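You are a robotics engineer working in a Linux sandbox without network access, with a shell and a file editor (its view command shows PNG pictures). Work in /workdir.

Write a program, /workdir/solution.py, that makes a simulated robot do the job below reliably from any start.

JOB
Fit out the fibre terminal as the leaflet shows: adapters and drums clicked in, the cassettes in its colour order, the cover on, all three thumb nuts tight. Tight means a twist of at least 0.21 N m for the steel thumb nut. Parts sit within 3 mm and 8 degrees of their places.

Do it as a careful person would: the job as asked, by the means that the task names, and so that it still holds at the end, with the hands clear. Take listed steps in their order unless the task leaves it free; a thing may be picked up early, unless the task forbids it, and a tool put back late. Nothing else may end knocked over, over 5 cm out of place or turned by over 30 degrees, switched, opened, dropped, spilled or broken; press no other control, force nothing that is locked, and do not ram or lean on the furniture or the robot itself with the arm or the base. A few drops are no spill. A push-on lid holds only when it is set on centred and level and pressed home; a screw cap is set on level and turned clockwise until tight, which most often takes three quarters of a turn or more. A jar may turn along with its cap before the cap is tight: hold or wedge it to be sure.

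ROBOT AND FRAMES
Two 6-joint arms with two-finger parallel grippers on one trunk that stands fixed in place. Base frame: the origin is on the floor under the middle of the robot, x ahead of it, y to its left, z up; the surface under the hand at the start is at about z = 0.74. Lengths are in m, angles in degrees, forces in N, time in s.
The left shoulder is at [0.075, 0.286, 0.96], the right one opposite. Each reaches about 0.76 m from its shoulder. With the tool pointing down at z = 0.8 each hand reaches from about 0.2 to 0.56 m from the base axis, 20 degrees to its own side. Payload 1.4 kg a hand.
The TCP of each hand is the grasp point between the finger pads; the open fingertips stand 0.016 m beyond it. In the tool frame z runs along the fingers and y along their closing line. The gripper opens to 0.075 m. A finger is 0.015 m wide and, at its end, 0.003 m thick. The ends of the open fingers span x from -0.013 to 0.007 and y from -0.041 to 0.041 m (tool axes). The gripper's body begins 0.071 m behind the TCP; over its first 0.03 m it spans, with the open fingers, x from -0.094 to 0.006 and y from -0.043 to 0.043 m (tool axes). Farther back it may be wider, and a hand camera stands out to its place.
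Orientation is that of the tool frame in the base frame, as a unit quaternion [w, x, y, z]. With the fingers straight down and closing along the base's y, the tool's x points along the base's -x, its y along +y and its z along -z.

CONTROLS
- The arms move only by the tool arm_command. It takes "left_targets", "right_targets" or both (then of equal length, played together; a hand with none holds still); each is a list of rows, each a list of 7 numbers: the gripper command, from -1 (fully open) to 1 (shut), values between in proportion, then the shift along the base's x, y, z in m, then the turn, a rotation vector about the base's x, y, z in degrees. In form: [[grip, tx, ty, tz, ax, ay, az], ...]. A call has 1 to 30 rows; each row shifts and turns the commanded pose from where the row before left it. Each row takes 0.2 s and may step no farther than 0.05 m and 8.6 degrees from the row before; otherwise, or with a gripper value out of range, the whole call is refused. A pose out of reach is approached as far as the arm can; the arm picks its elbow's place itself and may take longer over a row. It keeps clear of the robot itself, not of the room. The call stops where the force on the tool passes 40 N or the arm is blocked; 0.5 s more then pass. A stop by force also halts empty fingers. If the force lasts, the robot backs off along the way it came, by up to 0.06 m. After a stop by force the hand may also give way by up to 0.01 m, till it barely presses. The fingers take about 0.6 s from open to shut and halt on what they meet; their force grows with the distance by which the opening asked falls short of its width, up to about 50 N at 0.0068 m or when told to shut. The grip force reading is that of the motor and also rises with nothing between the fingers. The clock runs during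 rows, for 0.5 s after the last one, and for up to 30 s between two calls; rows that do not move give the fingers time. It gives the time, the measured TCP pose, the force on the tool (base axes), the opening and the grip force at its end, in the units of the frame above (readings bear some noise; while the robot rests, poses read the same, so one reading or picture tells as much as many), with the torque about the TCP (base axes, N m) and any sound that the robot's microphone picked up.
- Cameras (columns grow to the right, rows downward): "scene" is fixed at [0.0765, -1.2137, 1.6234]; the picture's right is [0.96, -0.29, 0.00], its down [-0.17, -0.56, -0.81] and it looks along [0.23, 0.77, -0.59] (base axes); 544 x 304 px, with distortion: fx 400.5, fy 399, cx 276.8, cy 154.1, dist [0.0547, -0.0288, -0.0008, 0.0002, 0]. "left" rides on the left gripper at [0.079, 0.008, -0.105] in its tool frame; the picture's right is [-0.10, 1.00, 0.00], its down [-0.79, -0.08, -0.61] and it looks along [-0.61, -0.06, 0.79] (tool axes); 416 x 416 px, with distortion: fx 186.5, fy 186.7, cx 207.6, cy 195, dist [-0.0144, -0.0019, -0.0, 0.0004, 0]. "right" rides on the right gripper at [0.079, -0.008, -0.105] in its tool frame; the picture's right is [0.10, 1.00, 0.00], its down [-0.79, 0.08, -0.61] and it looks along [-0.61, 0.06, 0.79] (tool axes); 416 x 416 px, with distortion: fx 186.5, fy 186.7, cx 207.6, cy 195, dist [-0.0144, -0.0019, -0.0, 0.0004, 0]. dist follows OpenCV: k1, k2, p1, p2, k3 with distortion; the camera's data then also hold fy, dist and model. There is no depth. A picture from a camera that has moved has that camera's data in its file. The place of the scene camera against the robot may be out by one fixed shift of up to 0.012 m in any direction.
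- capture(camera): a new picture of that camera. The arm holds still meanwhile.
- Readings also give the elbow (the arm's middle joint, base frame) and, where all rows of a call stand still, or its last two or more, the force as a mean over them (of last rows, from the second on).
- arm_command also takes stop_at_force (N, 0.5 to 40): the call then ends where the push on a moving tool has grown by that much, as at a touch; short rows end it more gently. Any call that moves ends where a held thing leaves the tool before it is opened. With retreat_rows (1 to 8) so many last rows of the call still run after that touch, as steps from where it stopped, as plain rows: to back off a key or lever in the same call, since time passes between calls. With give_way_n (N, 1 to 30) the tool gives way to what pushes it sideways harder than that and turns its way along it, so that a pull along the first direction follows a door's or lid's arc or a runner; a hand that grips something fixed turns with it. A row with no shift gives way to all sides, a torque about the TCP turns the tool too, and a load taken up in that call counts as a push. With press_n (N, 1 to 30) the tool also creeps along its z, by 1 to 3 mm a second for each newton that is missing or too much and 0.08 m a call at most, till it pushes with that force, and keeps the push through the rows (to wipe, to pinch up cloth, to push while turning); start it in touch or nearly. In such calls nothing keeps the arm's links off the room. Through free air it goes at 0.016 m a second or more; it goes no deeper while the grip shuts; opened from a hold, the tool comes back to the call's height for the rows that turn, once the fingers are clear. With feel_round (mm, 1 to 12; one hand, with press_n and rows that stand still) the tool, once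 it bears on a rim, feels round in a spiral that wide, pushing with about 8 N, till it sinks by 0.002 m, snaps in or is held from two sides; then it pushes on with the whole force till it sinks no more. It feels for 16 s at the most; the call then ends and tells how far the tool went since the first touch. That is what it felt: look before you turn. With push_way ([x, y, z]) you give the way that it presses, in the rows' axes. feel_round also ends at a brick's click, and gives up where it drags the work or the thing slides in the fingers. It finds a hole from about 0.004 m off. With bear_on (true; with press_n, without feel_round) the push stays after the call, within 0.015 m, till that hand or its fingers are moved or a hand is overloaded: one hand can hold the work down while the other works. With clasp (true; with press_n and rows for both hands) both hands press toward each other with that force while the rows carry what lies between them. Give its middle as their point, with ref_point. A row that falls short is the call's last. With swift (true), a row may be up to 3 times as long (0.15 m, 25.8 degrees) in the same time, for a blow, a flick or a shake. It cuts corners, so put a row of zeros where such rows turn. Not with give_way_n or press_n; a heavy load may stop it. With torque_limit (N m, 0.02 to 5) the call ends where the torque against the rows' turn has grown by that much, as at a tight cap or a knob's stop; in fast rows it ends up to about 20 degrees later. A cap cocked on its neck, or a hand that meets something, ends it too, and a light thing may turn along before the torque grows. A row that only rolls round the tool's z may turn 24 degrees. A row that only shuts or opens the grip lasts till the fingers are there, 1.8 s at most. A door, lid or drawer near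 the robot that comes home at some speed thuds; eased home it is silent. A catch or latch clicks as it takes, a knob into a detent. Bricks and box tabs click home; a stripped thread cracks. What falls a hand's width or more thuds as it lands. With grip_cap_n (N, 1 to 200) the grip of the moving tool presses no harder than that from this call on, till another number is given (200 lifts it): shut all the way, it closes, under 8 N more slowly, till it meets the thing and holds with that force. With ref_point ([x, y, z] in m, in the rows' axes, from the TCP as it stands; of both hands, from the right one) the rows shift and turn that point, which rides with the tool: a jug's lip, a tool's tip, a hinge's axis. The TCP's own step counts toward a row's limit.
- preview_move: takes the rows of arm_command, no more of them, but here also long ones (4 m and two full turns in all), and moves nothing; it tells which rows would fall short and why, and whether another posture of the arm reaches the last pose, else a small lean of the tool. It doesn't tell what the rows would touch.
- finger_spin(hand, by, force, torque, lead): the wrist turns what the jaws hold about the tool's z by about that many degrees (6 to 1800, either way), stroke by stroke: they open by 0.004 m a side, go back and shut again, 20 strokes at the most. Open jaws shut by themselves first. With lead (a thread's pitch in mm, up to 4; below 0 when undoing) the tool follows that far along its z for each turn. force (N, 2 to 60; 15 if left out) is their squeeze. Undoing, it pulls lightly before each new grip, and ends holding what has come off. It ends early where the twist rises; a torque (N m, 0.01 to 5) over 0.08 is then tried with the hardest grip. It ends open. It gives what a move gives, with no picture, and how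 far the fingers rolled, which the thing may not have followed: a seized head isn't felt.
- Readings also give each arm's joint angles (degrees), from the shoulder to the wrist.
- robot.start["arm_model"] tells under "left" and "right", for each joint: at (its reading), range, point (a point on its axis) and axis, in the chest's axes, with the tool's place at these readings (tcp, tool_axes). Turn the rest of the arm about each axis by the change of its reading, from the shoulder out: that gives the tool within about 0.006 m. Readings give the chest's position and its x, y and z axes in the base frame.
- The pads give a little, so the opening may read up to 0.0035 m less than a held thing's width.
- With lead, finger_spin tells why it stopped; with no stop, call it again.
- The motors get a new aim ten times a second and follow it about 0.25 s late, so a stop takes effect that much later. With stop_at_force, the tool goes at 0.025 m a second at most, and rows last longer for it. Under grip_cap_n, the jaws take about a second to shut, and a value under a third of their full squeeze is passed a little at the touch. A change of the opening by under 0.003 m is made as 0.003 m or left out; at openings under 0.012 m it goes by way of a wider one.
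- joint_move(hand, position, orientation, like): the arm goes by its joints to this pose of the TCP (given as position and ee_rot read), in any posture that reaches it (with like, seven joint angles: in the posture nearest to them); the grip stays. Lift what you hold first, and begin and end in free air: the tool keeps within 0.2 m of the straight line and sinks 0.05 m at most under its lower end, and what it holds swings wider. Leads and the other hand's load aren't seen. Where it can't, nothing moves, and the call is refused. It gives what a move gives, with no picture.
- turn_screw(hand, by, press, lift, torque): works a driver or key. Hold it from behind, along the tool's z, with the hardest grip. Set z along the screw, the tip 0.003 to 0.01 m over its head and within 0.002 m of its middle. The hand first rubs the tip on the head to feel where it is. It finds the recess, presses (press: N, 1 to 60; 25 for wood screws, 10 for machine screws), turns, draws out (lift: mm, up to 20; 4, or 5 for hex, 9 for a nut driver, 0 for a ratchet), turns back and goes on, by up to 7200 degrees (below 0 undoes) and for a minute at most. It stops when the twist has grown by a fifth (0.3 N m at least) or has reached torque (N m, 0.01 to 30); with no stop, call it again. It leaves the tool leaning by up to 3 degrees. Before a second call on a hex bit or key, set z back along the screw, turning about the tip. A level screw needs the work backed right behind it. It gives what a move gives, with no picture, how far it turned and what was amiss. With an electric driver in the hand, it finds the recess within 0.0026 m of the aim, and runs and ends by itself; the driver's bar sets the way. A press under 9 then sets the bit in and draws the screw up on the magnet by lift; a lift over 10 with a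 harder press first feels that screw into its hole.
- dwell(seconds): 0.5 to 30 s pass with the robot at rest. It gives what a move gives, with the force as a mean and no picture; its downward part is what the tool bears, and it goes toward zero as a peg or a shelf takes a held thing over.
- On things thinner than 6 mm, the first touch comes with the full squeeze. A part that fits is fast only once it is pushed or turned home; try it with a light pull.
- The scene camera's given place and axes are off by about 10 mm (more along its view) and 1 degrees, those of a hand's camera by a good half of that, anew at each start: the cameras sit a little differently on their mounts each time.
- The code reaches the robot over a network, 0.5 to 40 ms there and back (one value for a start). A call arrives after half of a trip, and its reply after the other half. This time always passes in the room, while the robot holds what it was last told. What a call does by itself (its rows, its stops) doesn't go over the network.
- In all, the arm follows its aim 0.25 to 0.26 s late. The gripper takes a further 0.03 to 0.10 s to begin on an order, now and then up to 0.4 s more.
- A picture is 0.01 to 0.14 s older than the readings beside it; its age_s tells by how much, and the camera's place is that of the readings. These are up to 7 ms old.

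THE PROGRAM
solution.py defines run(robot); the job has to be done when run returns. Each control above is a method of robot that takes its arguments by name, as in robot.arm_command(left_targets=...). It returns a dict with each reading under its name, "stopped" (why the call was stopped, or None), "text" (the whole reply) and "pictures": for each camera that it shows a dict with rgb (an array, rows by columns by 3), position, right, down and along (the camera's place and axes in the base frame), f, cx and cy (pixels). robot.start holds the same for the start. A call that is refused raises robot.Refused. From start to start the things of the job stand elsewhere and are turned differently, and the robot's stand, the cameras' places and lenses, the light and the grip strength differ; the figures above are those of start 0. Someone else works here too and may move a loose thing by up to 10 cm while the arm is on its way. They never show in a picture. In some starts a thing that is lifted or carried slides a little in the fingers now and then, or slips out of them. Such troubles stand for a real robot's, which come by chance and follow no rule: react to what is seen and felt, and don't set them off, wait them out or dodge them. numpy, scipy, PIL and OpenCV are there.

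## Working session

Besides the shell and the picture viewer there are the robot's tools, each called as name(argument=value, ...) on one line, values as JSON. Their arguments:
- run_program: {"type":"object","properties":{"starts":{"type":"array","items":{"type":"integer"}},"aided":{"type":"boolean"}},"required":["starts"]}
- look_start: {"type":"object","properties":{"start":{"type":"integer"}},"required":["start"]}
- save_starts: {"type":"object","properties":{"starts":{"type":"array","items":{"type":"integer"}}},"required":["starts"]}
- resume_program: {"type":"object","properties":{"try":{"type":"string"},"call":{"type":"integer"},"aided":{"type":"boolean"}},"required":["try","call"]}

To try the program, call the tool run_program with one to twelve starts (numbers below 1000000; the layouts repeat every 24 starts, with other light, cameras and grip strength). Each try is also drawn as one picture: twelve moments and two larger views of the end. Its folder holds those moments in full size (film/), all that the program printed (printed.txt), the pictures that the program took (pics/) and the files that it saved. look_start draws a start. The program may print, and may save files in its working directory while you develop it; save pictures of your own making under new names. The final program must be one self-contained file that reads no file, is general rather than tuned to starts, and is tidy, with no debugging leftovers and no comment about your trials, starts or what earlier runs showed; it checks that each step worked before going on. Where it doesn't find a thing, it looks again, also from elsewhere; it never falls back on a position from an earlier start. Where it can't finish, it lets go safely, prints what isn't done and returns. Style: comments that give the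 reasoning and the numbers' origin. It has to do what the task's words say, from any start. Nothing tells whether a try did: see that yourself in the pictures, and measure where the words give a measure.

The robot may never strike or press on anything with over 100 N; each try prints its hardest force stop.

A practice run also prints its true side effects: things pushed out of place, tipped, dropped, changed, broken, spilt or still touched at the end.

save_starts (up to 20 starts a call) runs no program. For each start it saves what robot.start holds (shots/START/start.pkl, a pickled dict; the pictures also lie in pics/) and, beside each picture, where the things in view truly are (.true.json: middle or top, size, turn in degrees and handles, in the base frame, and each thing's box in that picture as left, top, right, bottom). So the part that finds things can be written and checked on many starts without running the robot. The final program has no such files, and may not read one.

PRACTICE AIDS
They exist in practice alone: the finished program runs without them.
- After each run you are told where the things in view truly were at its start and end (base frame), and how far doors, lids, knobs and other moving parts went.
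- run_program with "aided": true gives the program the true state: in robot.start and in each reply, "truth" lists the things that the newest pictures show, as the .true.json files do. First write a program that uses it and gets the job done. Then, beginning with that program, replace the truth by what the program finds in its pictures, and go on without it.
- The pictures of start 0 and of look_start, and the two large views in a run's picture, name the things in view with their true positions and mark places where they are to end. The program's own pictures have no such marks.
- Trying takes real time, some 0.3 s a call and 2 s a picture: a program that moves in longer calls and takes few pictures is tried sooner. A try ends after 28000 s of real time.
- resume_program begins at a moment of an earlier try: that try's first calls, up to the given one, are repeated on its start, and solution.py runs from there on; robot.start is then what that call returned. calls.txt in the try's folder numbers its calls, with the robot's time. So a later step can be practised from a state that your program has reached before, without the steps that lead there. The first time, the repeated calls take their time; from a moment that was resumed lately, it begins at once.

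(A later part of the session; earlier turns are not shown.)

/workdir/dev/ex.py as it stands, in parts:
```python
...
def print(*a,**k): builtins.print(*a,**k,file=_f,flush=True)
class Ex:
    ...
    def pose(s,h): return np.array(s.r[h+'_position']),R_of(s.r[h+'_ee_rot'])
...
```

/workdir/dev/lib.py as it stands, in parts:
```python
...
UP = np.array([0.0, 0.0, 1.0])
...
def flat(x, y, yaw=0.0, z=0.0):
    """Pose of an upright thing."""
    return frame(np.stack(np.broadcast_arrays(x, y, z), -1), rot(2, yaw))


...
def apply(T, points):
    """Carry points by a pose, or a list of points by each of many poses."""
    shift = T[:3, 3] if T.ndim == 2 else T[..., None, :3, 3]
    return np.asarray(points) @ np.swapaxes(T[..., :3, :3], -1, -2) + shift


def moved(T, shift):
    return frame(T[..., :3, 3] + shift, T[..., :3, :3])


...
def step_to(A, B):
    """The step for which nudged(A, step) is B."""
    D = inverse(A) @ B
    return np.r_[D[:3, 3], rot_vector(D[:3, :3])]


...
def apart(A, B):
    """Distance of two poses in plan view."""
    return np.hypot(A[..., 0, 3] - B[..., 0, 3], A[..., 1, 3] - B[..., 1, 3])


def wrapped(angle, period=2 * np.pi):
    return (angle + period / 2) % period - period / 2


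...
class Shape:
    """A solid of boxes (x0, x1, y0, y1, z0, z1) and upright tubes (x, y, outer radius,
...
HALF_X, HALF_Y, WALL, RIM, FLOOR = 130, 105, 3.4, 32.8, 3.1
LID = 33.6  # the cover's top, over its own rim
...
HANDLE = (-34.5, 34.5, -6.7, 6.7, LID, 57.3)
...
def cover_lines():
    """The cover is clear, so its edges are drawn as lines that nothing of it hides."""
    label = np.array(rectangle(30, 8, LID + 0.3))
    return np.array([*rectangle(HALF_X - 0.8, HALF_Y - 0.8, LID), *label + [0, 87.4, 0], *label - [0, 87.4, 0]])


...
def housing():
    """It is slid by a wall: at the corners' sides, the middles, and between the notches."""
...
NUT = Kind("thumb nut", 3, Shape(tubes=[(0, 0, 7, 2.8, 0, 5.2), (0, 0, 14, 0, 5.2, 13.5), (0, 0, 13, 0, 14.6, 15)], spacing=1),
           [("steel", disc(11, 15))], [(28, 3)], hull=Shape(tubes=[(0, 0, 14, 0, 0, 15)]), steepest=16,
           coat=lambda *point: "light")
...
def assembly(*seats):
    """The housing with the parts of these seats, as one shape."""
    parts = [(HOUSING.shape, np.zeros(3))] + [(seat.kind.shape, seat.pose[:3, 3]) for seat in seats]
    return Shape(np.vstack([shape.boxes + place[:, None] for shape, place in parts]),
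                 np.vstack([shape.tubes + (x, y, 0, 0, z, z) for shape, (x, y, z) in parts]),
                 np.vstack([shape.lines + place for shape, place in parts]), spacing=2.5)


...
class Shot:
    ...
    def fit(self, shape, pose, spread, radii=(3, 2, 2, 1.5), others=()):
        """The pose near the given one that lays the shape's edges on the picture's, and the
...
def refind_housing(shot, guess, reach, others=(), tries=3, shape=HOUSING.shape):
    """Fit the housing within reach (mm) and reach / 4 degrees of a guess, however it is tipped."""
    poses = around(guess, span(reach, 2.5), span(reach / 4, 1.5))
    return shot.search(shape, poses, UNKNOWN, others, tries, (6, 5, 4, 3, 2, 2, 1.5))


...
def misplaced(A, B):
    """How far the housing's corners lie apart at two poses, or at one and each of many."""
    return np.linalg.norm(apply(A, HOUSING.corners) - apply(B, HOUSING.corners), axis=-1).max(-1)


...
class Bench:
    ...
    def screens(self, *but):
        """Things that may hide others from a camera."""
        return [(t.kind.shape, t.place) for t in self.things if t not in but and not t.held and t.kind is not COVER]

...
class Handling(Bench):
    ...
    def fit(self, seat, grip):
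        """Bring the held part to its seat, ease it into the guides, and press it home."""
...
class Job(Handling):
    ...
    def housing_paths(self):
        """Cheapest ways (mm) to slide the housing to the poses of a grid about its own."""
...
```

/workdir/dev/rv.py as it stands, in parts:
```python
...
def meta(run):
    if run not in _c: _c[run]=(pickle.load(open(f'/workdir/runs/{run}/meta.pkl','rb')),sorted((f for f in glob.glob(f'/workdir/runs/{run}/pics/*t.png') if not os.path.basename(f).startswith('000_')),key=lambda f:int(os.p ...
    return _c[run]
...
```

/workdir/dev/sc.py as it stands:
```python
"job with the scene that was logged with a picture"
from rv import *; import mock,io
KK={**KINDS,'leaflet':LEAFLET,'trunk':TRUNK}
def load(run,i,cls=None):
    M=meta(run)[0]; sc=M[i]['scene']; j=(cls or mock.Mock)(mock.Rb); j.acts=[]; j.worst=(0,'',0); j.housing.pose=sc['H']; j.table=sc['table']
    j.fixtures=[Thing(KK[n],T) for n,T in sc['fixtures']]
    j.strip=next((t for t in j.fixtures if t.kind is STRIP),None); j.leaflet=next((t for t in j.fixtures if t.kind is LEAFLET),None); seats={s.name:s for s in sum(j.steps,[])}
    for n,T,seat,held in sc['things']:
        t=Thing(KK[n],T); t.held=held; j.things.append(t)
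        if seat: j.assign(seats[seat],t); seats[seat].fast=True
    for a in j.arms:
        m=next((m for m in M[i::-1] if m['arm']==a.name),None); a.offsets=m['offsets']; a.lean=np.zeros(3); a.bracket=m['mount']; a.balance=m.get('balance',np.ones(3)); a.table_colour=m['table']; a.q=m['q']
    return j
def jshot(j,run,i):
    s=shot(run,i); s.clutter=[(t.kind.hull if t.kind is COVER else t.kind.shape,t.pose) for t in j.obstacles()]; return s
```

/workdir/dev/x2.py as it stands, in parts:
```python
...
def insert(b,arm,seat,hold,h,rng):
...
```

```bash
cd /workdir/dev; export OMP_NUM_THREADS=1; ./lg 025_start313 880 1000 | tail -42; cat cl; ./cl 025_start313 678 694; python rv.py 025_start313 126 127 128 129 130 131 k=1 n=6 raw=1
```

```text
[882s c623 p119] PLAN fit brown cassette left 28 2.54 3.94
[886s c626 p120] refind brown cassette [-1.8 0.6 0 0 0 -0.1] 0.82
[894s c630 p121] refind brown cassette [-1.4 0.2 0 0 0 0] 0.84
[898s c634 p121] took brown cassette error -0.18 55.2 [1.2 0 0.9 0 -0.3 0]
[899s c635 p121] lifted brown cassette 28.12
[900s c637 p122] grip brown cassette 55.2 [3.2 0.4 -2.2 0.1 0.5 -0.2] 0.74 0.75 => [1.2 0.2 -1.1 0 0.3 -0.1]
[905s c640 p123] grip brown cassette 55.2 [0.5 0.1 -0.6 0.3 1.6 -0.2] 0.74 0.73 => [0 0 -0.2 0 1 0]
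[905s c640 p123] housing [-0.4 1.9 0 -0.3 -0.3 0.2] 0.86
[905s c640 p123] truly brown cassette [1.9 1 1.1] tilt 2 est 1.15
[910s c646 p124] grip brown cassette 55.2 [0.3 0.1 -0.3 0.3 0.5 -0.2] 0.75 0.75 => [0 0 -0.1 0 0.3 0]
[910s c646 p124] housing [-0.7 1 0.1 0.2 0.2 0.2] 0.8
[910s c646 p124] truly brown cassette [1.8 0.2 0.1] tilt 1 est 0.57
[914s c649 p124] landed [3.3 0.3 16.1 0.2 -0.4 -0.4] depth 15.9
[917s c650 p124] wiggled [4.5 1.6 16.8 -0.2 -0.9 -0.7]
[920s c651 p124] wiggled [3.6 2 15.8 0.5 -0.6 -0.5]
[924s c652 p124] wiggled [8.2 -1.1 15.9 -0.5 -1.5 -0.6]
[926s c656 p125] grip brown cassette 55.2 [0.3 0.1 -0.2 0.3 0.3 -0.2] 0.76 0.76 => [0 0 0 0 0.2 0]
[926s c656 p125] housing [-0.1 0.5 0.1 0 0 0] 0.81
[926s c656 p125] truly brown cassette [2.1 -0.2 0.1] tilt 1 est 0.35
[931s c660 p125] landed [-2.6 0.6 16.6 -0.4 0.7 -0.3] depth 15.9
[934s c661 p125] wiggled [-4.9 -0.2 2.9 -0.9 1.4 -0.4]
[935s c663 p126] grip brown cassette 55.2 [0.1 0 -0.3 0.3 0.3 -0.2] 0.76 0.77 => [0 0 -0.1 0 0.2 0]
[935s c663 p126] housing [-2.5 -0.8 0.2 0.1 -0.1 0.1] 0.8
[935s c663 p126] truly brown cassette [1.6 0.4 0.1] tilt 2 est 1.91
[935s c663 p126] inside [-2.2 0.1 2.5 -1 1.7 -0.6]
[939s c666 p126] push 6 [-0.8 0 -0.4] [-2.6 0.2 4.5] 
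[943s c670 p126] still moving [0.6 1.2 0.1]
[944s c672 p127] housing [0.8 -0.2 0 -0.4 -0.2 -0.3] 0.81
[944s c672 p127] INSPECT brown cassette [-0.4 -0.2 -0.1 0.3 -0.3 -0.5] 0.78
[944s c672 p127] PLAN place [555 -42 -53 0 0] -> [523 178 -93 0 0] 362.39 all 6698
[944s c672 p127] PLAN slide right 16 12 12
[960s c676 p128] housing [0.1 1.4 -0.5 0.1 0.1 0.7] 0.89
[964s c681 p129] housing [-1.7 -1.5 -1 -0.1 -0.1 0.1] 0.78
[972s c685 p129] TROUBLE the right arm: stopped in row 20 (right hand): the arm was blocked; the commanded pose is now the measured one
[972s c685 p129] PLAN place [591 -87 -87 0 0] -> [527 193 -87 0 0] 349.57 all 6761
[972s c685 p129] PLAN slide left 16 15 15
[988s c691 p130] housing [17.5 19.7 -1.6 -0.3 -1.4 0.5] 0.19
[988s c691 p130] housing [27 30.2 -6.8 -0.1 -1.2 0.4] 0.19
[988s c691 p130] TROUBLE the housing is not where it was
[996s c693 p130] HEARD heard: thud, thud, thud, thud
[997s c695 p131] housing [26.8 35.8 -9.5 11.6 -4.6 -1.5] 0.16
#!/bin/bash
# cl RUN c0 c1
awk -v a=$2 -v b=$3 '$1>=a && $1<=b' /workdir/runs/$1/calls.log | grep -v " dwe " | sed -E 's/ +/ /g; s/\[ /[/g; s/ \]/]/g; s/-0\.([] ])/0\1/g; s/\.([] ])/\1/g; s/,//g' | cut -c1-${W:-170}
678 962.4 arm r 1 g0.38 [-0.7 0.5 -1.8] [0 0 0] > [592.3 -170.8 62] [3.6 0.9 -0.4] [-0.04 0.05 -0.05] 23.3 0.0 
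679 963.1 arm r 1 g0.38 [1.3 0.6 2.2] [0 0 0] > [594.5 -169.8 67] [-7.3 -1.6 -0.8] [-0.01 -0.03 0.01] 23.3 0.0 
682 965.6 arm r 2 g0.38 [-1.8 0.5 -26.8] [-0.1 0 0.1] > [592.3 -169.8 41.3] [1.4 0.1 0.4] [-0.03 0.04 0.0] 23.3 0.2 
683 966.3 arm r 1 g0.38 [0 0.3 -2] [0 0 0] > [592.4 -169.9 38.5] [-5.4 -0.9 0.6] [-0.02 0.0 0.01] 23.3 0.1 
684 967.7 arm r 1 g1.00 [0 0 0] [0 0 0] {'grip_cap_n': 200} > [592.8 -169 39.8] [-0.3 -0.8 0.2] [0.03 -0.1 0.01] 3.4 56.0 
685 972.1 arm r 30 g1.00 [-122.7 237.6 5.9] [6.3 3.2 -38.9] > [533.9 -176.7 84] [0.3 -0.1 -2.4] [0.6 -0.03 0.29] 8.4 51.0 ['stopped in row 20 (right hand): the arm was bl
686 979.7 arm r 3 g1.00 [-0.6 -0.3 65.8] [0 0 0] > [539.1 -156 130.4] [-3.8 -1.5 -4.3] [-0.07 0.03 0.02] 3.4 56.5 
687 980.4 joi r 1 g0.00 [0 0 0] [0 0 0] > [538.9 -166 142.5] [4.7 1.9 -2.3] [0.3 -0.23 -0.11] 3.4 55.9 
688 983.4 arm r 12 g1.00 [-248.6 -243 80.4] [28.2 16.6 -32.3] > [276.1 -428.7 221.2] [-1.3 2.3 -6.8] [-0.64 0.67 0.01] 3.6 56.2 
689 987.1 arm l 16 g0.38 [253.3 -372.9 -126.2] [3.9 -13.3 -22.8] > [525.4 46.6 103.8] [2.6 -1.3 -0.7] [0.03 0.01 -0.04] 23.3 0.1 
692 993.3 arm l 16 g0.38 [-253.3 372.9 126.2] [-3.9 13.3 22.8] > [273.5 418.4 229.9] [2.7 0.7 -0.1] [0.01 0.02 0.04] 23.3 0.1 
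693 996.2 arm r 12 g-1.00 [219.8 317.6 11.9] [0.1 -15.3 47] > [504.8 -100.9 245.4] [-3.0 -1.7 -1.8] [0.01 -0.02 -0.03] 74.9 0.0 ['heard: thud thud thud thud']
```

View /workdir/v/a.png

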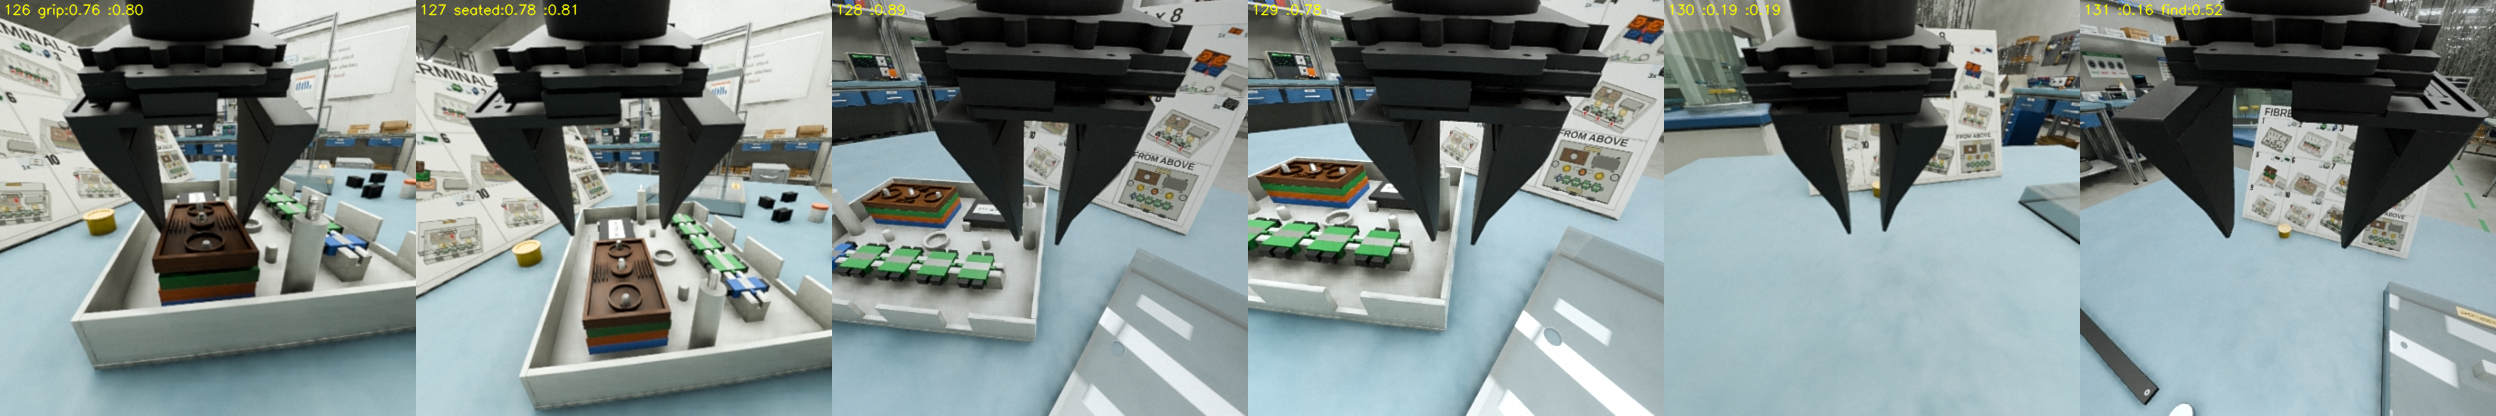

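```bash
cd /workdir/dev; export OMP_NUM_THREADS=1; cat > t74.py <<'EOF'
from sc import *
import re
j=load('025_start313',127,Job); print('strip',DEV.xyw(j.strip.pose),'H',DEV.xyw(j.housing.pose))
poses,lengths,before=j.housing_paths(); node=misplaced(poses,flat(523,178,-93*DEG)).argmin(); path=[node]
while before[path[0]]>=0: path.insert(0,before[path[0]])
print([(*DEV.xyw(p)[:3].tolist(),round(float(j.strip.gap(HOUSING,p[None])[0]))) for p in poses[path]])
E=[]
for f in sorted(glob.glob('/workdir/runs/02[45]_start*/log.txt')):
    first=False
    for l in open(f):
        if 'PLAN slide' in l: first=True; tilt=l.split()[-3]
        if ' slid ' in l and first:
            first=False; a,b,c=[np.array(x.split(),float) for x in re.findall(r'\[([-\d. e]+)\]',l)[:3]]
            A,B,C=[flat(x[0],x[1],x[2]*DEG) for x in(a,b,c)]; E.append((round(float(misplaced(B,C))),round(float(apart(A,B))),int(wrapped((b[2]-a[2])*DEG)/DEG),round(float(apart(B,C))),int(wrapped((c[2]-b[2])*DEG)/DEG),int(tilt)))
E.sort(); print(len(E),np.percentile([e[0] for e in E],[10,50,75,90,100])); print(E[-16:])
EOF
python t74.py; ./lg 025_start314 560 730 "PLAN|TROUBLE|slid|took|rake"; W=230 ./cl 025_start314 399 401
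```

```text
strip [390 134  89   0   0] H [555 -41 -52   0   0]
[(555, -41, -52, 2), (555, -21, -62, 7), (555, -1, -72, 19), (555, 19, -82, 36), (539, 39, -92, 36), (539, 59, -92, 36), (539, 79, -92, 35), (539, 99, -92, 34), (539, 119, -92, 33), (539, 139, -92, 33), (539, 159, -92, 33), (523, 179, -92, 17)]
49 [ 2.  6.  9. 11. 23.]
[(8, 52, -71, 8, 0, 16), (9, 38, -49, 6, 0, 16), (9, 55, 38, 9, 0, 16), (9, 67, 31, 6, 0, 16), (10, 16, 9, 8, 0, 16), (10, 20, -29, 7, 0, 16), (10, 40, 29, 8, 0, 16), (10, 52, 9, 7, 0, 0), (11, 24, -29, 8, 0, 16), (11, 26, -20, 8, 0, 16), (11, 52, -59, 8, 0, 28), (11, 140, 0, 5, -2, 16), (12, 43, -9, 9, 0, 16), (13, 75, -80, 10, 0, 28), (20, 32, -29, 14, -2, 16), (23, 52, -49, 19, -2, 16)]
[568s c365 p74] PLAN stage thumb nut right 8 [367 -97 0 0 0] -> [370 -150 0 0 0] 0.9
[586s c380 p76] took thumb nut error -1.02 26.7 [-0.4 0 0.1 0 0 0]
[598s c393 p79] PLAN rake cover left [582 -284 -87 0 0] [-44.5 6.4 0] 130 2.65
[623s c401 p80] TROUBLE the left arm: stopped in row 7 (left hand): the arm was blocked (hand on something outside); the commanded pose is now the mea
[651s c423 p83] PLAN place [555 -13 14 0 0] -> [523 -13 -16 0 0] 835.6 6800
[651s c423 p83] PLAN rake cover left [593 -288 -87 0 0] [-39.8 21 0] 122 4.38
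[685s c434 p84] TROUBLE the left arm: stopped in row 7 (left hand): the arm was blocked (hand on something outside); the commanded pose is now the mea
[715s c458 p87] PLAN place [556 -12 13 0 0] -> [524 -12 -17 0 0] 1103.05 6807
[715s c458 p87] PLAN stage cover right 22 [563 -282 -81 0 0] -> [595 -300 0 0 0] 9.33
[728s c463 p88] TROUBLE the cover is not where it was
399 615.8 arm l 4 g1.00 [0 0 -15] [0 0 0] > [585.1 -185.2 48.5] [3.6 -3.3 -0.2] [0.05 0.04 0.03] 0.0 40.1 
400 620.1 arm l 19 g1.00 [-34.3 32.6 -78.4] [9.9 9.2 -0.8] > [584.6 -186 43.9] [-5.4 4.3 8.4] [-0.06 -0.09 0.01] 0.0 39.6 
401 622.6 arm l 7 g1.00 [-66.3 5.5 -7.5] [1.6 3 -2.8] > [547.5 -183.8 51.8] [2.0 -0.4 -0.7] [-0.04 -0.06 0.07] 0.0 39.8 ['stopped in row 7 (left hand): the arm was blocked (hand on something outside); the commanded pose is now the
```

```bash
cd /workdir/dev; export OMP_NUM_THREADS=1; ./lg 025_start317 1810 2085 | grep -v "still" | head -70; python rv.py 025_start317 233 234 235 236 237 238 244 245 k=1 n=4 crop=420; python -c "
import cv2; a=cv2.imread('/workdir/v/a.png'); cv2.imwrite('/workdir/v/a.png',cv2.resize(a,None,fx=1.2,fy=1.2))"
```

```text
[1811s c1264 p224] refind thumb nut [-1.8 -1.5 0 0 0 0] 0.76
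[1811s c1264 p224] housing [1.5 -1.1 -2 -0.1 -0.5 -0.4] 0.65
[1811s c1264 p224] housing [1.5 -1.1 -2 -0.1 -0.5 -0.4] 0.65
[1815s c1268 p225] refind thumb nut [-0.1 0.6 0 0 0 0] 0.74
[1822s c1275 p225] took thumb nut error 0.38 26.7 [1.7 0 -0.4 0 -0.3 0]
[1823s c1276 p225] lifted thumb nut 32.94
[1824s c1278 p226] grip thumb nut 26.7 [0.7 -0.1 0.2 0 -2.7 0] 0.66 0.43 => [0.6 0 0.2 0 -0.3 0]
[1829s c1281 p227] grip thumb nut 26.7 [-5.3 -0.2 4.4 0.1 0.5 -0.1] 0.78 0.69 => [0 0 0.1 0 0 0]
[1836s c1288 p228] refind thumb nut [-2.1 -0.7 0 0 0 0] 0.65
[1836s c1288 p228] PLAN fit cover right 16 3.32 1.29
[1841s c1291 p229] refind cover [-4.5 -4 0 0 0 -0.6] 0.83
[1850s c1295 p230] refind cover [2.3 0.1 0 0 0 0.3] 0.88
[1858s c1304 p230] took cover error -0.17 13.8 [-2.5 0 -4 0 0.2 0]
[1859s c1305 p230] lifted cover 22.15
[1860s c1307 p231] grip cover 13.8 [-2 -0.1 0.5 -0.1 0.2 0.1] 0.57 0.54 => [-1.6 0 0.2 0 0.2 0.1]
[1866s c1310 p232] grip cover 13.8 [2.9 -0.4 -1.7 -0.5 0 0.2] 0.6 0.72 => [0.3 -0.1 -0.2 -0.2 0 0.1]
[1866s c1310 p232] housing [0.1 3.2 0.3 -0.3 0.6 0.5] 0.57
[1866s c1310 p232] housing [0.1 3.2 0.3 -0.3 0.6 0.5] 0.57
[1866s c1310 p232] truly cover [0 -1.3 0.2] tilt 1 est 1.04
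[1871s c1316 p233] grip cover 13.8 [2.6 -0.4 -1.6 -0.3 -0.2 0.2] 0.78 0.79 => [0.3 -0.1 -0.1 -0.1 -0.1 0.1]
[1871s c1316 p233] housing [-1.6 0.3 0.3 0.2 -0.2 -0.2] 0.58
[1871s c1316 p233] housing [-1.6 0.3 0.3 0.2 -0.2 -0.2] 0.58
[1871s c1316 p233] truly cover [2.9 -0.3 0.6] tilt 0 est 0.47
[1875s c1319 p233] landed [-0.7 -0.5 10.6 0.1 0 -0.1] depth 11.2
[1878s c1320 p233] wiggled [-0.5 -0.3 9.8 0.5 -0.3 -0.3]
[1882s c1321 p233] wiggled [-1.6 -0.2 1.7 0.5 0.3 -0.1]
[1883s c1323 p234] grip cover 13.8 [2.3 -0.3 -1.4 0 -0.4 0.1] 0.77 0.77 => [0.2 0 -0.1 0 -0.4 0]
[1883s c1323 p234] housing [-0.8 0.3 -0.1 -0.1 -0.1 -0.1] 0.5
[1883s c1323 p234] housing [-0.8 0.3 -0.1 -0.1 -0.1 -0.1] 0.5
[1883s c1323 p234] truly cover [2.7 -0.6 0.1] tilt 0 est 0.34
[1883s c1323 p234] inside [-2.5 -0.2 1.7 0.3 -0.2 -0.1]
[1888s c1326 p234] push 14 [-0.5 -0.5 -1.6] [-5.9 -2.4 11] 
[1893s c1331 p235] housing [-0.3 0 0.5 0.1 0.1 -0.2] 0.45
[1893s c1331 p235] housing [-0.3 0 0.5 0.1 0.1 -0.2] 0.45
[1901s c1334 p236] housing [-0.4 -1 -0.6 -0.6 -0.1 0.2] 0.43
[1901s c1334 p236] housing [-0.4 -1 -0.6 -0.6 -0.1 0.2] 0.43
[1912s c1337 p237] housing [-0.6 -0.8 -0.6 2.4 0.8 -0.8] 0.31
[1912s c1337 p237] housing [-2.6 1.5 -1 1.1 -1.3 -3.3] 0.24
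[1912s c1337 p237] TROUBLE the housing is not where it was
[1920s c1340 p238] housing [0.2 5.4 -2.7 1.5 0.7 -0.9] 0.3
[1939s c1343 p239] housing [1.1 -1.3 1.2 -1.8 -1.1 0.2] 0.5
[1959s c1346 p240] housing [0.2 6.6 -4.4 -3.1 -1.4 -0.6] 0.37
[1979s c1350 p241] housing [2.8 0.2 -0.1 0.1 -0.4 0.1] 0.46
[2004s c1353 p242] housing [2.7 -3.6 2.4 1.2 -0.7 -0.5] 0.46
[2029s c1356 p243] housing [-1.1 0 2.7 0.2 -0.5 0.1] 0.43
[2029s c1356 p243] TROUBLE the housing is not to be seen
[2054s c1359 p244] housing [1 0.1 -0.1 0.3 0 -0.2] 0.44
[2074s c1362 p245] housing [0.9 -1.5 1.1 -1.8 -1.1 0.2] 0.49
[2079s c1365 p246] housing [0.6 1.4 0.1 0.3 0.3 -0.4] 0.37
[2079s c1365 p246] housing [0.6 1.4 0.1 0.3 0.3 -0.4] 0.37
[2079s c1365 p246] TROUBLE the housing is not where it was
```

View /workdir/v/a.png

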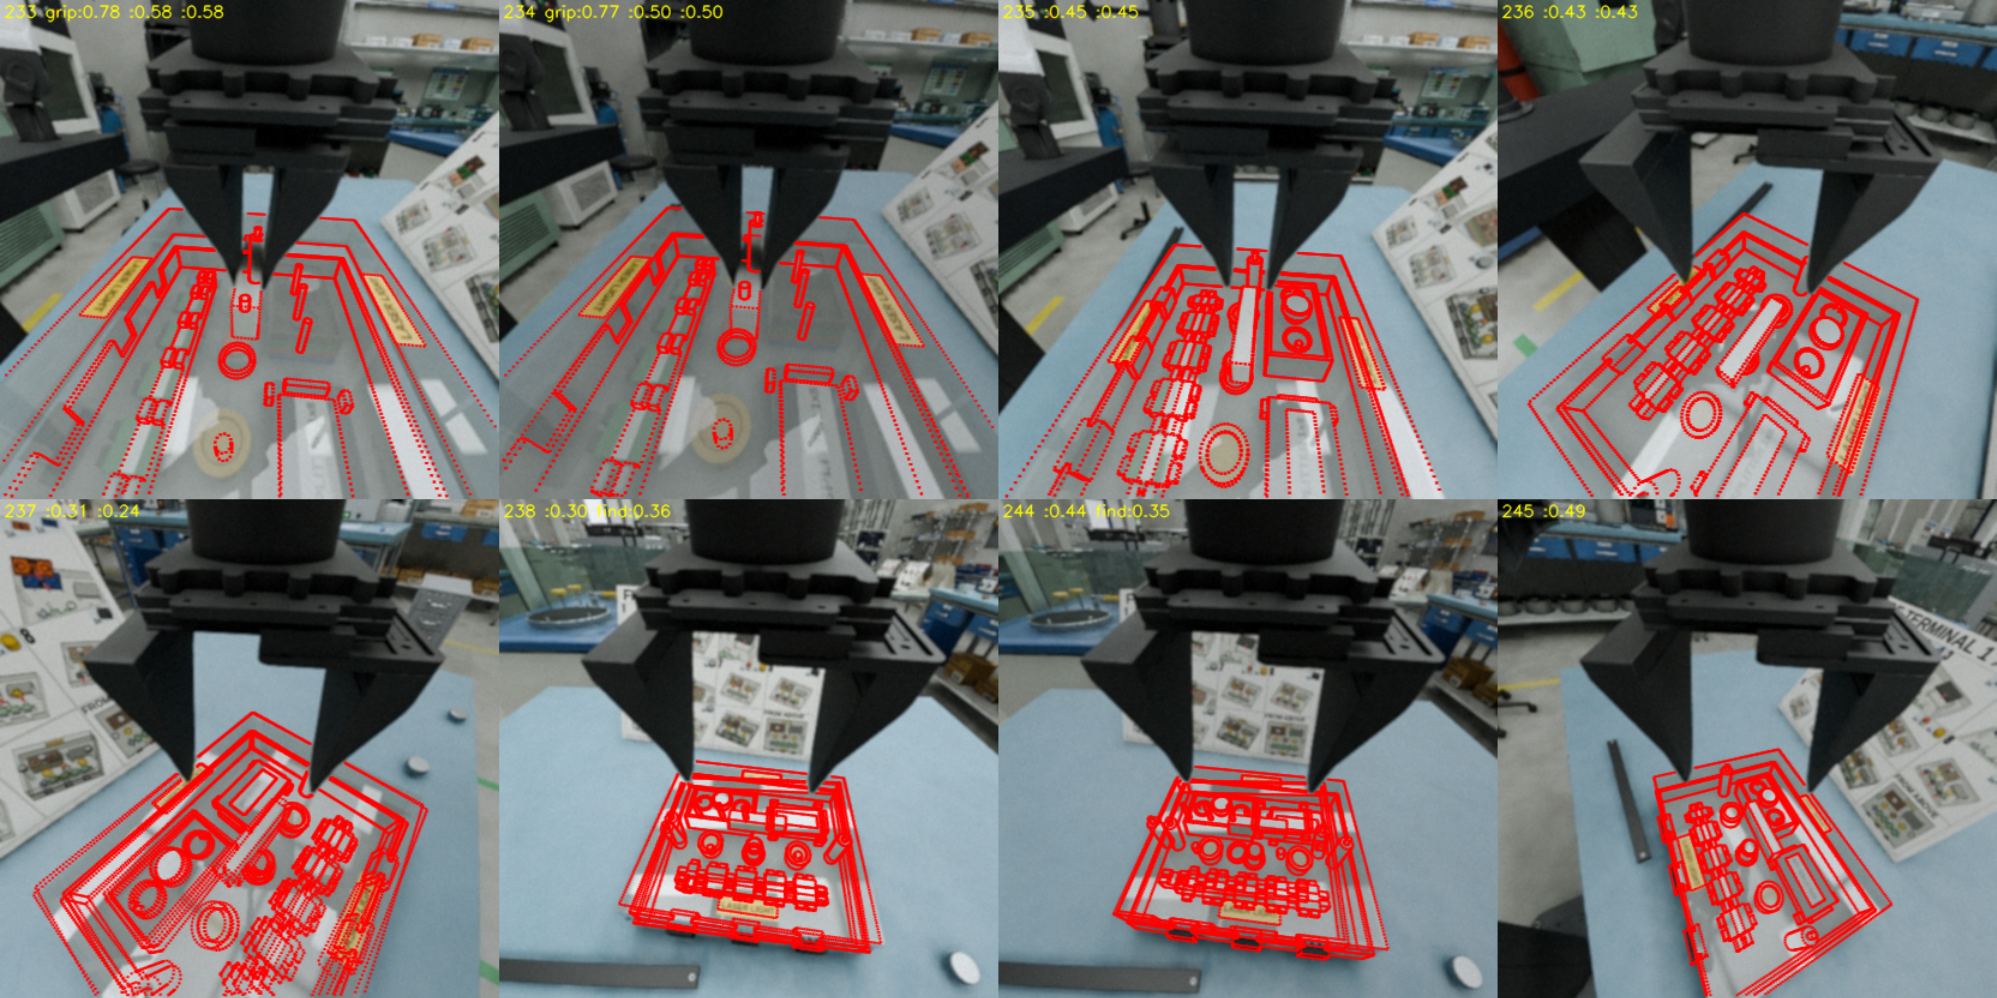

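```bash
cd /workdir/dev; export OMP_NUM_THREADS=1; cat ../src/b_shapes.py | sed -n 1,113p; python rv.py 025_start317 235 237 238 245 k=1 n=4 raw=1;  python -c "
import cv2; a=cv2.imread('/workdir/v/a.png'); cv2.imwrite('/workdir/v/a.png',cv2.resize(a,None,fx=1.2,fy=1.2))"
```

```text
# ------------------------------------------------------------------ shapes

class Shape:
    """A solid of boxes (x0, x1, y0, y1, z0, z1) and upright tubes (x, y, outer radius,
    inner radius, z0, z1), with painted lines (start, end) and points along its edges."""

    def __init__(self, boxes=(), tubes=(), lines=(), spacing=1.5):
        self.boxes = np.sort(np.array(boxes, float).reshape(-1, 3, 2), 2)
        self.tubes = np.array(tubes, float).reshape(-1, 6)
        self.lines = np.array(lines, float).reshape(-1, 2, 3)
        self.spacing = spacing
        runs = []
        for box, axis in itertools.product(self.boxes, range(3)):
            for corner in itertools.product(*[b[:1] if i == axis else b for i, b in enumerate(box)]):
                runs.append(self._run(corner, corner + np.ptp(box[axis]) * np.eye(3)[axis]))
        for x, y, outer, inner, z0, z1 in self.tubes:
            for r, z in itertools.product([r for r in (outer, inner) if r], (z0, z1)):
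                a = np.linspace(0, 2 * np.pi, max(8, int(2 * np.pi * r / spacing)), endpoint=False)
                c, s = np.cos(a), np.sin(a)
                runs.append(np.c_[x + r * c, y + r * s, 0 * a + z, -s, c, 0 * a])
        runs = [r[self._is_corner(r)] for r in runs]
        self.runs = runs + [self._run(*ends) for ends in self.lines]
        points = np.vstack(self.runs)[:, :3]
        self.low, self.high = points.min(0), points.max(0)
        self.radius = np.hypot(points[:, 0], points[:, 1]).max()

    def _run(self, a, b):
        """Rows of (point, direction) along a straight edge."""
        a, way = np.array(a), np.subtract(b, a)
        length = np.linalg.norm(way)
        n = max(2, round(length / self.spacing))
        return np.c_[a + np.outer((np.arange(n) + 0.5) / n, way), np.tile(way / length, (n, 1))]

    def _is_corner(self, run):
        """An edge shows where one or three of the four quarters round it are solid."""
        u = np.where(abs(run[:, 5:]) > 0.9, [1.0, 0, 0], UP)
        v = np.cross(run[:, 3:], u)
        solid = sum(self.distance(run[:, :3] + a * u + b * v) < 0 for a in (-0.2, 0.2) for b in (-0.2, 0.2))
        return solid % 2 == 1

    def distance(self, points):
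        """How far points lie outside the solid (inside: below zero)."""
        p = points[..., None, :]
        nearest = np.full(points.shape[:-1], np.inf)
        if len(self.boxes):
            gaps = np.maximum(self.boxes[..., 0] - p, p - self.boxes[..., 1])
            outside = np.sqrt((np.maximum(gaps, 0) ** 2).sum(-1))
            nearest = (outside + np.minimum(gaps.max(-1), 0)).min(-1)
        if len(self.tubes):
            x, y, outer, inner, z0, z1 = self.tubes.T
            r = np.hypot(p[..., 0] - x, p[..., 1] - y)
            a = np.maximum(r - outer, np.where(inner > 0, inner - r, -np.inf))
            b = np.maximum(z0 - p[..., 2], p[..., 2] - z1)
            outside = np.hypot(np.maximum(a, 0), np.maximum(b, 0))
            nearest = np.minimum(nearest, (outside + np.minimum(np.maximum(a, b), 0)).min(-1))
        return nearest

    def hides(self, eye, points, grow=-0.1):
        """Which points the solid, grown by so much, hides from the eye."""
        way = points - eye
        way = np.where(abs(way) < 1e-6, 1e-6, way)
        a = (self.boxes[..., 0] - grow - eye) / way[:, None]
        b = (self.boxes[..., 1] + grow - eye) / way[:, None]
        hidden = (np.maximum(np.minimum(a, b).max(2), 0) < np.minimum(np.maximum(a, b).min(2), 1)).any(1)
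        _, _, outer, inner, z0, z1 = self.tubes.T
        off = eye[:2] - self.tubes[:, :2]
        A, B, C = (way[:, :2] ** 2).sum(1)[:, None], way[:, :2] @ off.T, (off ** 2).sum(1)
        root = np.sqrt(np.maximum(B * B - A * (C - (outer + grow) ** 2), 0))
        a, b = (z0 - grow - eye[2]) / way[:, 2:], (z1 + grow - eye[2]) / way[:, 2:]
        enter = np.maximum(np.maximum((-B - root) / A, np.minimum(a, b)), 0)
        leave = np.minimum(np.minimum((-B + root) / A, np.maximum(a, b)), 1)
        widest = np.maximum(C + 2 * B * enter + A * enter ** 2, C + 2 * B * leave + A * leave ** 2)
        bore = np.where(inner > 0, np.maximum(inner - grow, 0), 0)
        return hidden | ((enter < leave) & (widest > bore ** 2)).any(1)

    def surface(self):
        """Points just under the surface, some ten to a side, and the normals there."""
        step = np.prod(self.high - self.low) ** (1 / 3) / 10
        points = np.transpose(mesh(*[np.arange(a - step / 2, b + step, step) for a, b in zip(self.low, self.high)]))
        points = points[abs(self.distance(points)) < 0.51 * step]
        normals = np.transpose([self.distance(points + e) - self.distance(points - e) for e in 0.1 * np.eye(3)])
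        normals /= np.linalg.norm(normals, axis=1, keepdims=True) + 1e-9
        return points - normals * (self.distance(points)[:, None] + 0.5), normals

    def edges(self, eye):
        """Points, directions and run numbers of the edges and outlines that the eye sees."""
        runs = list(self.runs)
        for x, y, r, _, z0, z1 in self.tubes:
            towards = np.arctan2(eye[1] - y, eye[0] - x)
            aside = np.arccos(min(1, r / np.hypot(eye[0] - x, eye[1] - y)))
            for a in (towards - aside, towards + aside):
                foot = np.array([x + r * np.cos(a), y + r * np.sin(a), 0])
                runs.append(self._run(foot + z0 * UP, foot + z1 * UP))
        rows = np.vstack(runs)
        number = np.repeat(np.arange(len(runs)), [len(r) for r in runs])
        seen = ~self.hides(eye, rows[:, :3])
        return rows[seen, :3], rows[seen, 3:], number[seen]


def mirrored(box, x=True, y=True):
    """A box and its mirror images across x = 0 and y = 0."""
    return [np.multiply(box, [a, a, b, b, 1, 1]) for a in (1, -1)[:1 + x] for b in (1, -1)[:1 + y]]


def shifted(boxes, x, y):
    return [np.add(box, [x, x, y, y, 0, 0]) for box in boxes]


def rectangle(x, y, z):
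    corners = [(-x, -y, z), (x, -y, z), (x, y, z), (-x, y, z)]
    return list(zip(corners, corners[1:] + corners[:1]))
```

View /workdir/v/a.png

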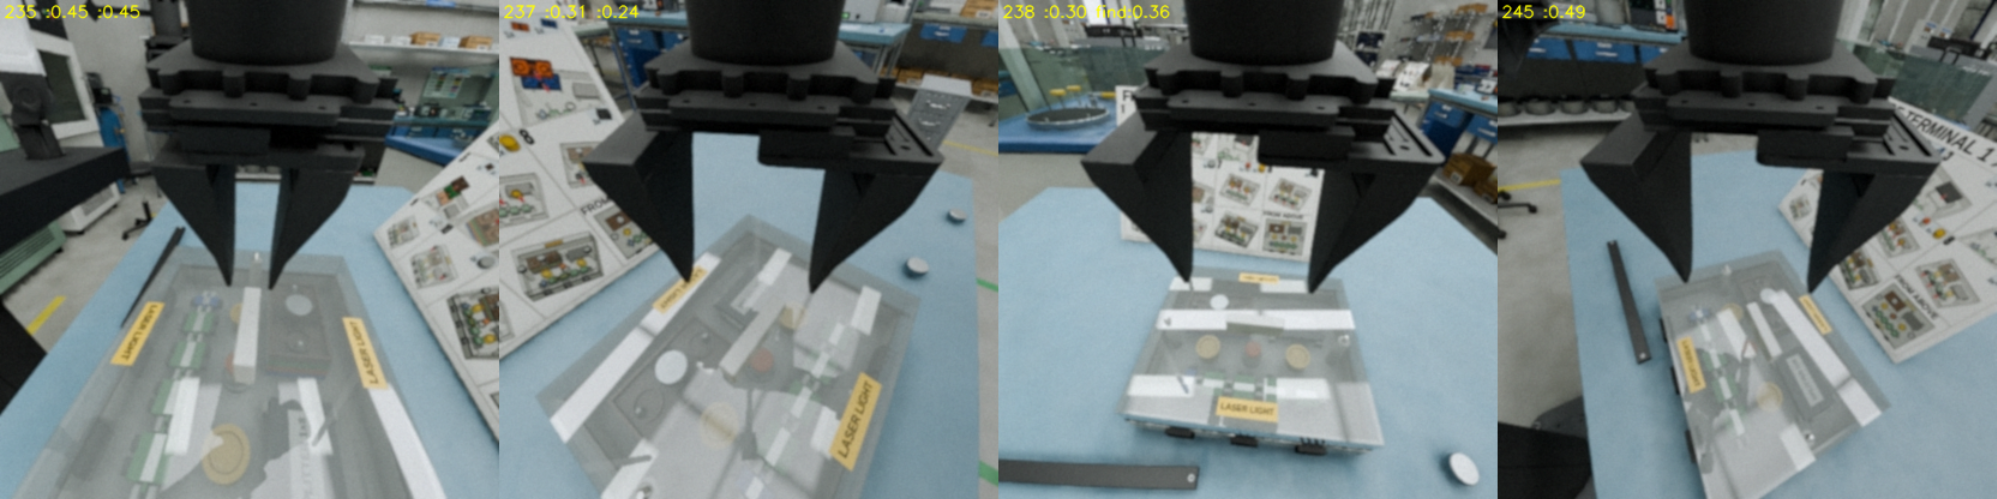

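```bash
cd /workdir/dev; export OMP_NUM_THREADS=1; cat > t75.py <<'EOF'
from sc import *; import lib
DEV.f=open('/dev/null','w')
SHELL=Shape([(-HALF_X,HALF_X,-HALF_Y,HALF_Y,0,RIM),(0.8-HALF_X,HALF_X-0.8,0.8-HALF_Y,HALF_Y-0.8,RIM,RIM+LID),np.add(HANDLE,[0,0,0,0,RIM,RIM])],lines=cover_lines()[4:]+RIM*UP,spacing=2)
rng=np.random.default_rng(0); R=[]
runs=[os.path.basename(r) for r in sorted(glob.glob('/workdir/runs/02[45]_start*'))][int(sys.argv[1])::2]
for run in runs:
    M=meta(run)[0]
    I=[i for i,m in enumerate(M) if m['scene'] and any(n=='cover' and seat for n,T,seat,h in m['scene']['things']) and any(f[0]=='closed' for f in m['fits'])]
    for i in I[::max(1,len(I)//9)]:
        j=load(run,i,Job); s=jshot(j,run,i); H=j.housing.pose
        inside=[t for t in j.things if t.seat and not(t.kind is NUT and t.seat.pose[2,3]>60)]; shape=assembly(*(t.seat for t in inside)); others=j.screens(*inside)
        for a in j.arms: pass
        held=[(t.kind.shape,t.pose) for t in j.things if t.held]
        row=dict(run=run,i=i)
        for nm,sh in(('full',shape),('shell',SHELL)):
            p,share=refind_housing(s,H,15,others+held,shape=sh); row[nm]=(share,DEV.six(step_to(H,p)),p)
            w=rng.uniform(0,6.28); G=moved(H,[45*np.cos(w),45*np.sin(w),0]); q,sf=refind_housing(s,G,15,others+held,shape=sh); row['f'+nm]=(sf,misplaced(q,G),misplaced(q,H),q[2,3],np.degrees(np.arccos(q[2,2])))
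        row['cross']=s.fit(SHELL,row['full'][2],np.full(6,1e-4),(1.5,),others+held)[1]
        R.append(row)
pickle.dump(R,open(f'/tmp/t75_{sys.argv[1]}.pkl','wb'))
EOF
(python t75.py 0 & python t75.py 1; wait); cat > t76.py <<'EOF'
from lib import *; import pickle,collections
R=sorted(pickle.load(open('/tmp/t75_0.pkl','rb'))+pickle.load(open('/tmp/t75_1.pkl','rb')),key=lambda r:(r['run'],r['i']))
by=collections.defaultdict(list)
for r in R: by[r['run']].append(r)
stud=lambda a,b: np.linalg.norm(apply(a,[[113,0,74],[-113,0,74]])-apply(b,[[113,0,74],[-113,0,74]]),axis=1).min()
for k,v in by.items():
    f=lambda n:np.array([r[n][0] for r in v]); print(k[-3:],len(v),*[f'{n} {f(n).min():.2f} {np.median(f(n)):.2f} |' for n in('full','shell')],*[f'{n} {f(n).max():.2f}' for n in('ffull','fshell')],'cross %.2f'%min(r['cross'] for r in v),'stud',np.percentile([stud(r['full'][2],r['shell'][2]) for r in v],[50,100]))
for n in('ffull','fshell'): print(n,np.percentile([r[n][0] for r in R if r[n][2]>8 and abs(r[n][3])<12 and r[n][4]<3],[50,90,99,100]).round(2).tolist())
EOF
python t76.py
```

```text
301 10 full 0.56 0.61 | shell 0.65 0.78 | ffull 0.38 fshell 0.72 cross 0.51 stud [0.6 4.5]
302 11 full 0.52 0.64 | shell 0.78 0.92 | ffull 0.38 fshell 0.82 cross 0.56 stud [0.6 2.3]
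303 11 full 0.60 0.68 | shell 0.83 0.87 | ffull 0.34 fshell 0.58 cross 0.59 stud [1.2 1.9]
304 11 full 0.46 0.53 | shell 0.72 0.86 | ffull 0.34 fshell 0.84 cross 0.45 stud [1.4 4.7]
305 11 full 0.53 0.56 | shell 0.70 0.81 | ffull 0.35 fshell 0.61 cross 0.63 stud [1. 2.]
306 10 full 0.59 0.62 | shell 0.80 0.86 | ffull 0.35 fshell 0.64 cross 0.56 stud [1.3 2.1]
307 10 full 0.50 0.58 | shell 0.75 0.88 | ffull 0.29 fshell 0.66 cross 0.64 stud [1.1 2.1]
308 11 full 0.47 0.54 | shell 0.71 0.82 | ffull 0.35 fshell 0.59 cross 0.48 stud [1.2 2.5]
314 11 full 0.62 0.65 | shell 0.76 0.85 | ffull 0.42 fshell 0.73 cross 0.57 stud [1.6 2.6]
315 10 full 0.50 0.59 | shell 0.80 0.87 | ffull 0.37 fshell 0.80 cross 0.51 stud [1.2 1.9]
316 11 full 0.43 0.51 | shell 0.66 0.78 | ffull 0.31 fshell 0.66 cross 0.45 stud [0.7 3.3]
317 10 full 0.45 0.50 | shell 0.58 0.81 | ffull 0.30 fshell 0.47 cross 0.64 stud [ 0.5 11.5]
320 11 full 0.52 0.59 | shell 0.58 0.88 | ffull 0.34 fshell 0.69 cross 0.65 stud [1.5 4.9]
321 10 full 0.49 0.57 | shell 0.68 0.80 | ffull 0.46 fshell 0.60 cross 0.62 stud [1.6 2.7]
322 10 full 0.51 0.64 | shell 0.72 0.84 | ffull 0.41 fshell 0.61 cross 0.65 stud [0.7 2. ]
323 10 full 0.50 0.58 | shell 0.72 0.76 | ffull 0.41 fshell 0.71 cross 0.53 stud [1.7 5.9]
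324 10 full 0.45 0.58 | shell 0.72 0.85 | ffull 0.33 fshell 0.68 cross 0.62 stud [0.8 3.6]
ffull [0.29, 0.36, 0.42, 0.46]
fshell [0.48, 0.63, 0.78, 0.84]
```

```bash
cd /workdir/dev; export OMP_NUM_THREADS=1; cat > t77.py <<'EOF'
from rv import *
for r in sorted(glob.glob('/workdir/runs/02[45]_start*')):
    run=os.path.basename(r); M=meta(run)[0]; A=[];B=[]
    for i,m in enumerate(M):
        if not m['scene']: continue
        held=any(n=='cover' and h for n,T,seat,h in m['scene']['things'])
        f=[f[2] for f in m['fits'] if f[0]=='closed']; g=[f[2] for f in m['fits'] if f[0]=='housing']
        if f: A.append((round(max(f),2),i))
        if held and g: B.append((round(max(g),2),i))
    if A: print(run[-3:],len(A),sorted(A)[:5],'held',sorted(B)[:2])
EOF
python t77.py; ./lg 025_start316 1770 1870 "housing|PLAN|TROUBLE|INSP" | uniq | head -24
```

```text
301 49 [(0.49, 262), (0.53, 265), (0.55, 246), (0.55, 261), (0.56, 264)] held [(0.68, 245), (0.76, 244)]
302 41 [(0.52, 245), (0.52, 248), (0.53, 239), (0.53, 244), (0.54, 243)] held [(0.71, 201), (0.73, 199)]
303 42 [(0.59, 303), (0.6, 336), (0.6, 339), (0.6, 347), (0.61, 333)] held [(0.61, 296), (0.79, 295)]
304 43 [(0.43, 249), (0.46, 227), (0.46, 242), (0.46, 243), (0.46, 250)] held [(0.49, 226), (0.57, 224)]
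305 52 [(0.51, 276), (0.51, 278), (0.51, 291), (0.53, 277), (0.53, 279)] held [(0.43, 262), (0.56, 271)]
306 37 [(0.54, 224), (0.54, 251), (0.55, 252), (0.57, 254), (0.58, 255)] held [(0.58, 217), (0.74, 216)]
307 37 [(0.5, 241), (0.5, 243), (0.51, 240), (0.51, 246), (0.52, 244)] held [(0.46, 199), (0.48, 210)]
308 52 [(0.39, 285), (0.46, 223), (0.47, 289), (0.49, 283), (0.51, 248)] held [(0.48, 222), (0.59, 220)]
314 41 [(0.58, 245), (0.6, 263), (0.61, 254), (0.62, 246), (0.62, 252)] held [(0.63, 237), (0.63, 240)]
315 37 [(0.5, 234), (0.5, 236), (0.53, 235), (0.53, 240), (0.54, 238)] held [(0.59, 220), (0.68, 219)]
316 53 [(0.43, 316), (0.43, 317), (0.43, 319), (0.43, 324), (0.44, 318)] held [(0.39, 214), (0.41, 223)]
317 40 [(0.26, 247), (0.27, 267), (0.3, 238), (0.31, 237), (0.31, 251)] held [(0.5, 234), (0.57, 232)]
320 43 [(0.5, 217), (0.51, 223), (0.52, 218), (0.52, 220), (0.53, 224)] held [(0.62, 206), (0.63, 205)]
321 40 [(0.51, 251), (0.51, 288), (0.52, 266), (0.52, 267), (0.52, 283)] held [(0.61, 246), (0.64, 245)]
322 38 [(0.51, 229), (0.52, 222), (0.53, 228), (0.54, 221), (0.54, 223)] held [(0.69, 209), (0.79, 208)]
323 46 [(0.49, 221), (0.49, 222), (0.49, 225), (0.5, 223), (0.5, 224)] held [(0.57, 205), (0.66, 203)]
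324 38 [(0.46, 276), (0.49, 279), (0.49, 286), (0.49, 292), (0.49, 293)] held [(0.69, 245), (0.72, 243)]
[1771s c1206 p212] housing [-3.3 1.2 1.2 -0.4 0.4 0.1] 0.67
[1776s c1212 p213] housing [0.2 0.3 -0.1 -0.2 0 -0.1] 0.59
[1792s c1221 p214] housing [0 -1.5 1.7 -1.5 -0.1 0.5] 0.39
[1792s c1221 p214] housing [1.6 -1.6 1.8 -1.4 0 0.5] 0.36
[1792s c1221 p214] TROUBLE the housing is not where it was
[1816s c1236 p217] housing [1.8 -1.2 -1.5 0.2 -0.4 0.2] 0.7
[1816s c1236 p217] PLAN fit cover right 16 4.42 1.84
[1851s c1258 p221] housing [-2.4 -0.1 1.5 -0.2 0.4 0.3] 0.63
[1856s c1264 p222] housing [0.3 -0.2 -0.1 0.2 0.2 -0.1] 0.59
[1861s c1269 p223] housing [0.6 -0.2 0 -0.5 -0.1 0.2] 0.41
[1861s c1269 p223] TROUBLE the housing is not where it was
```

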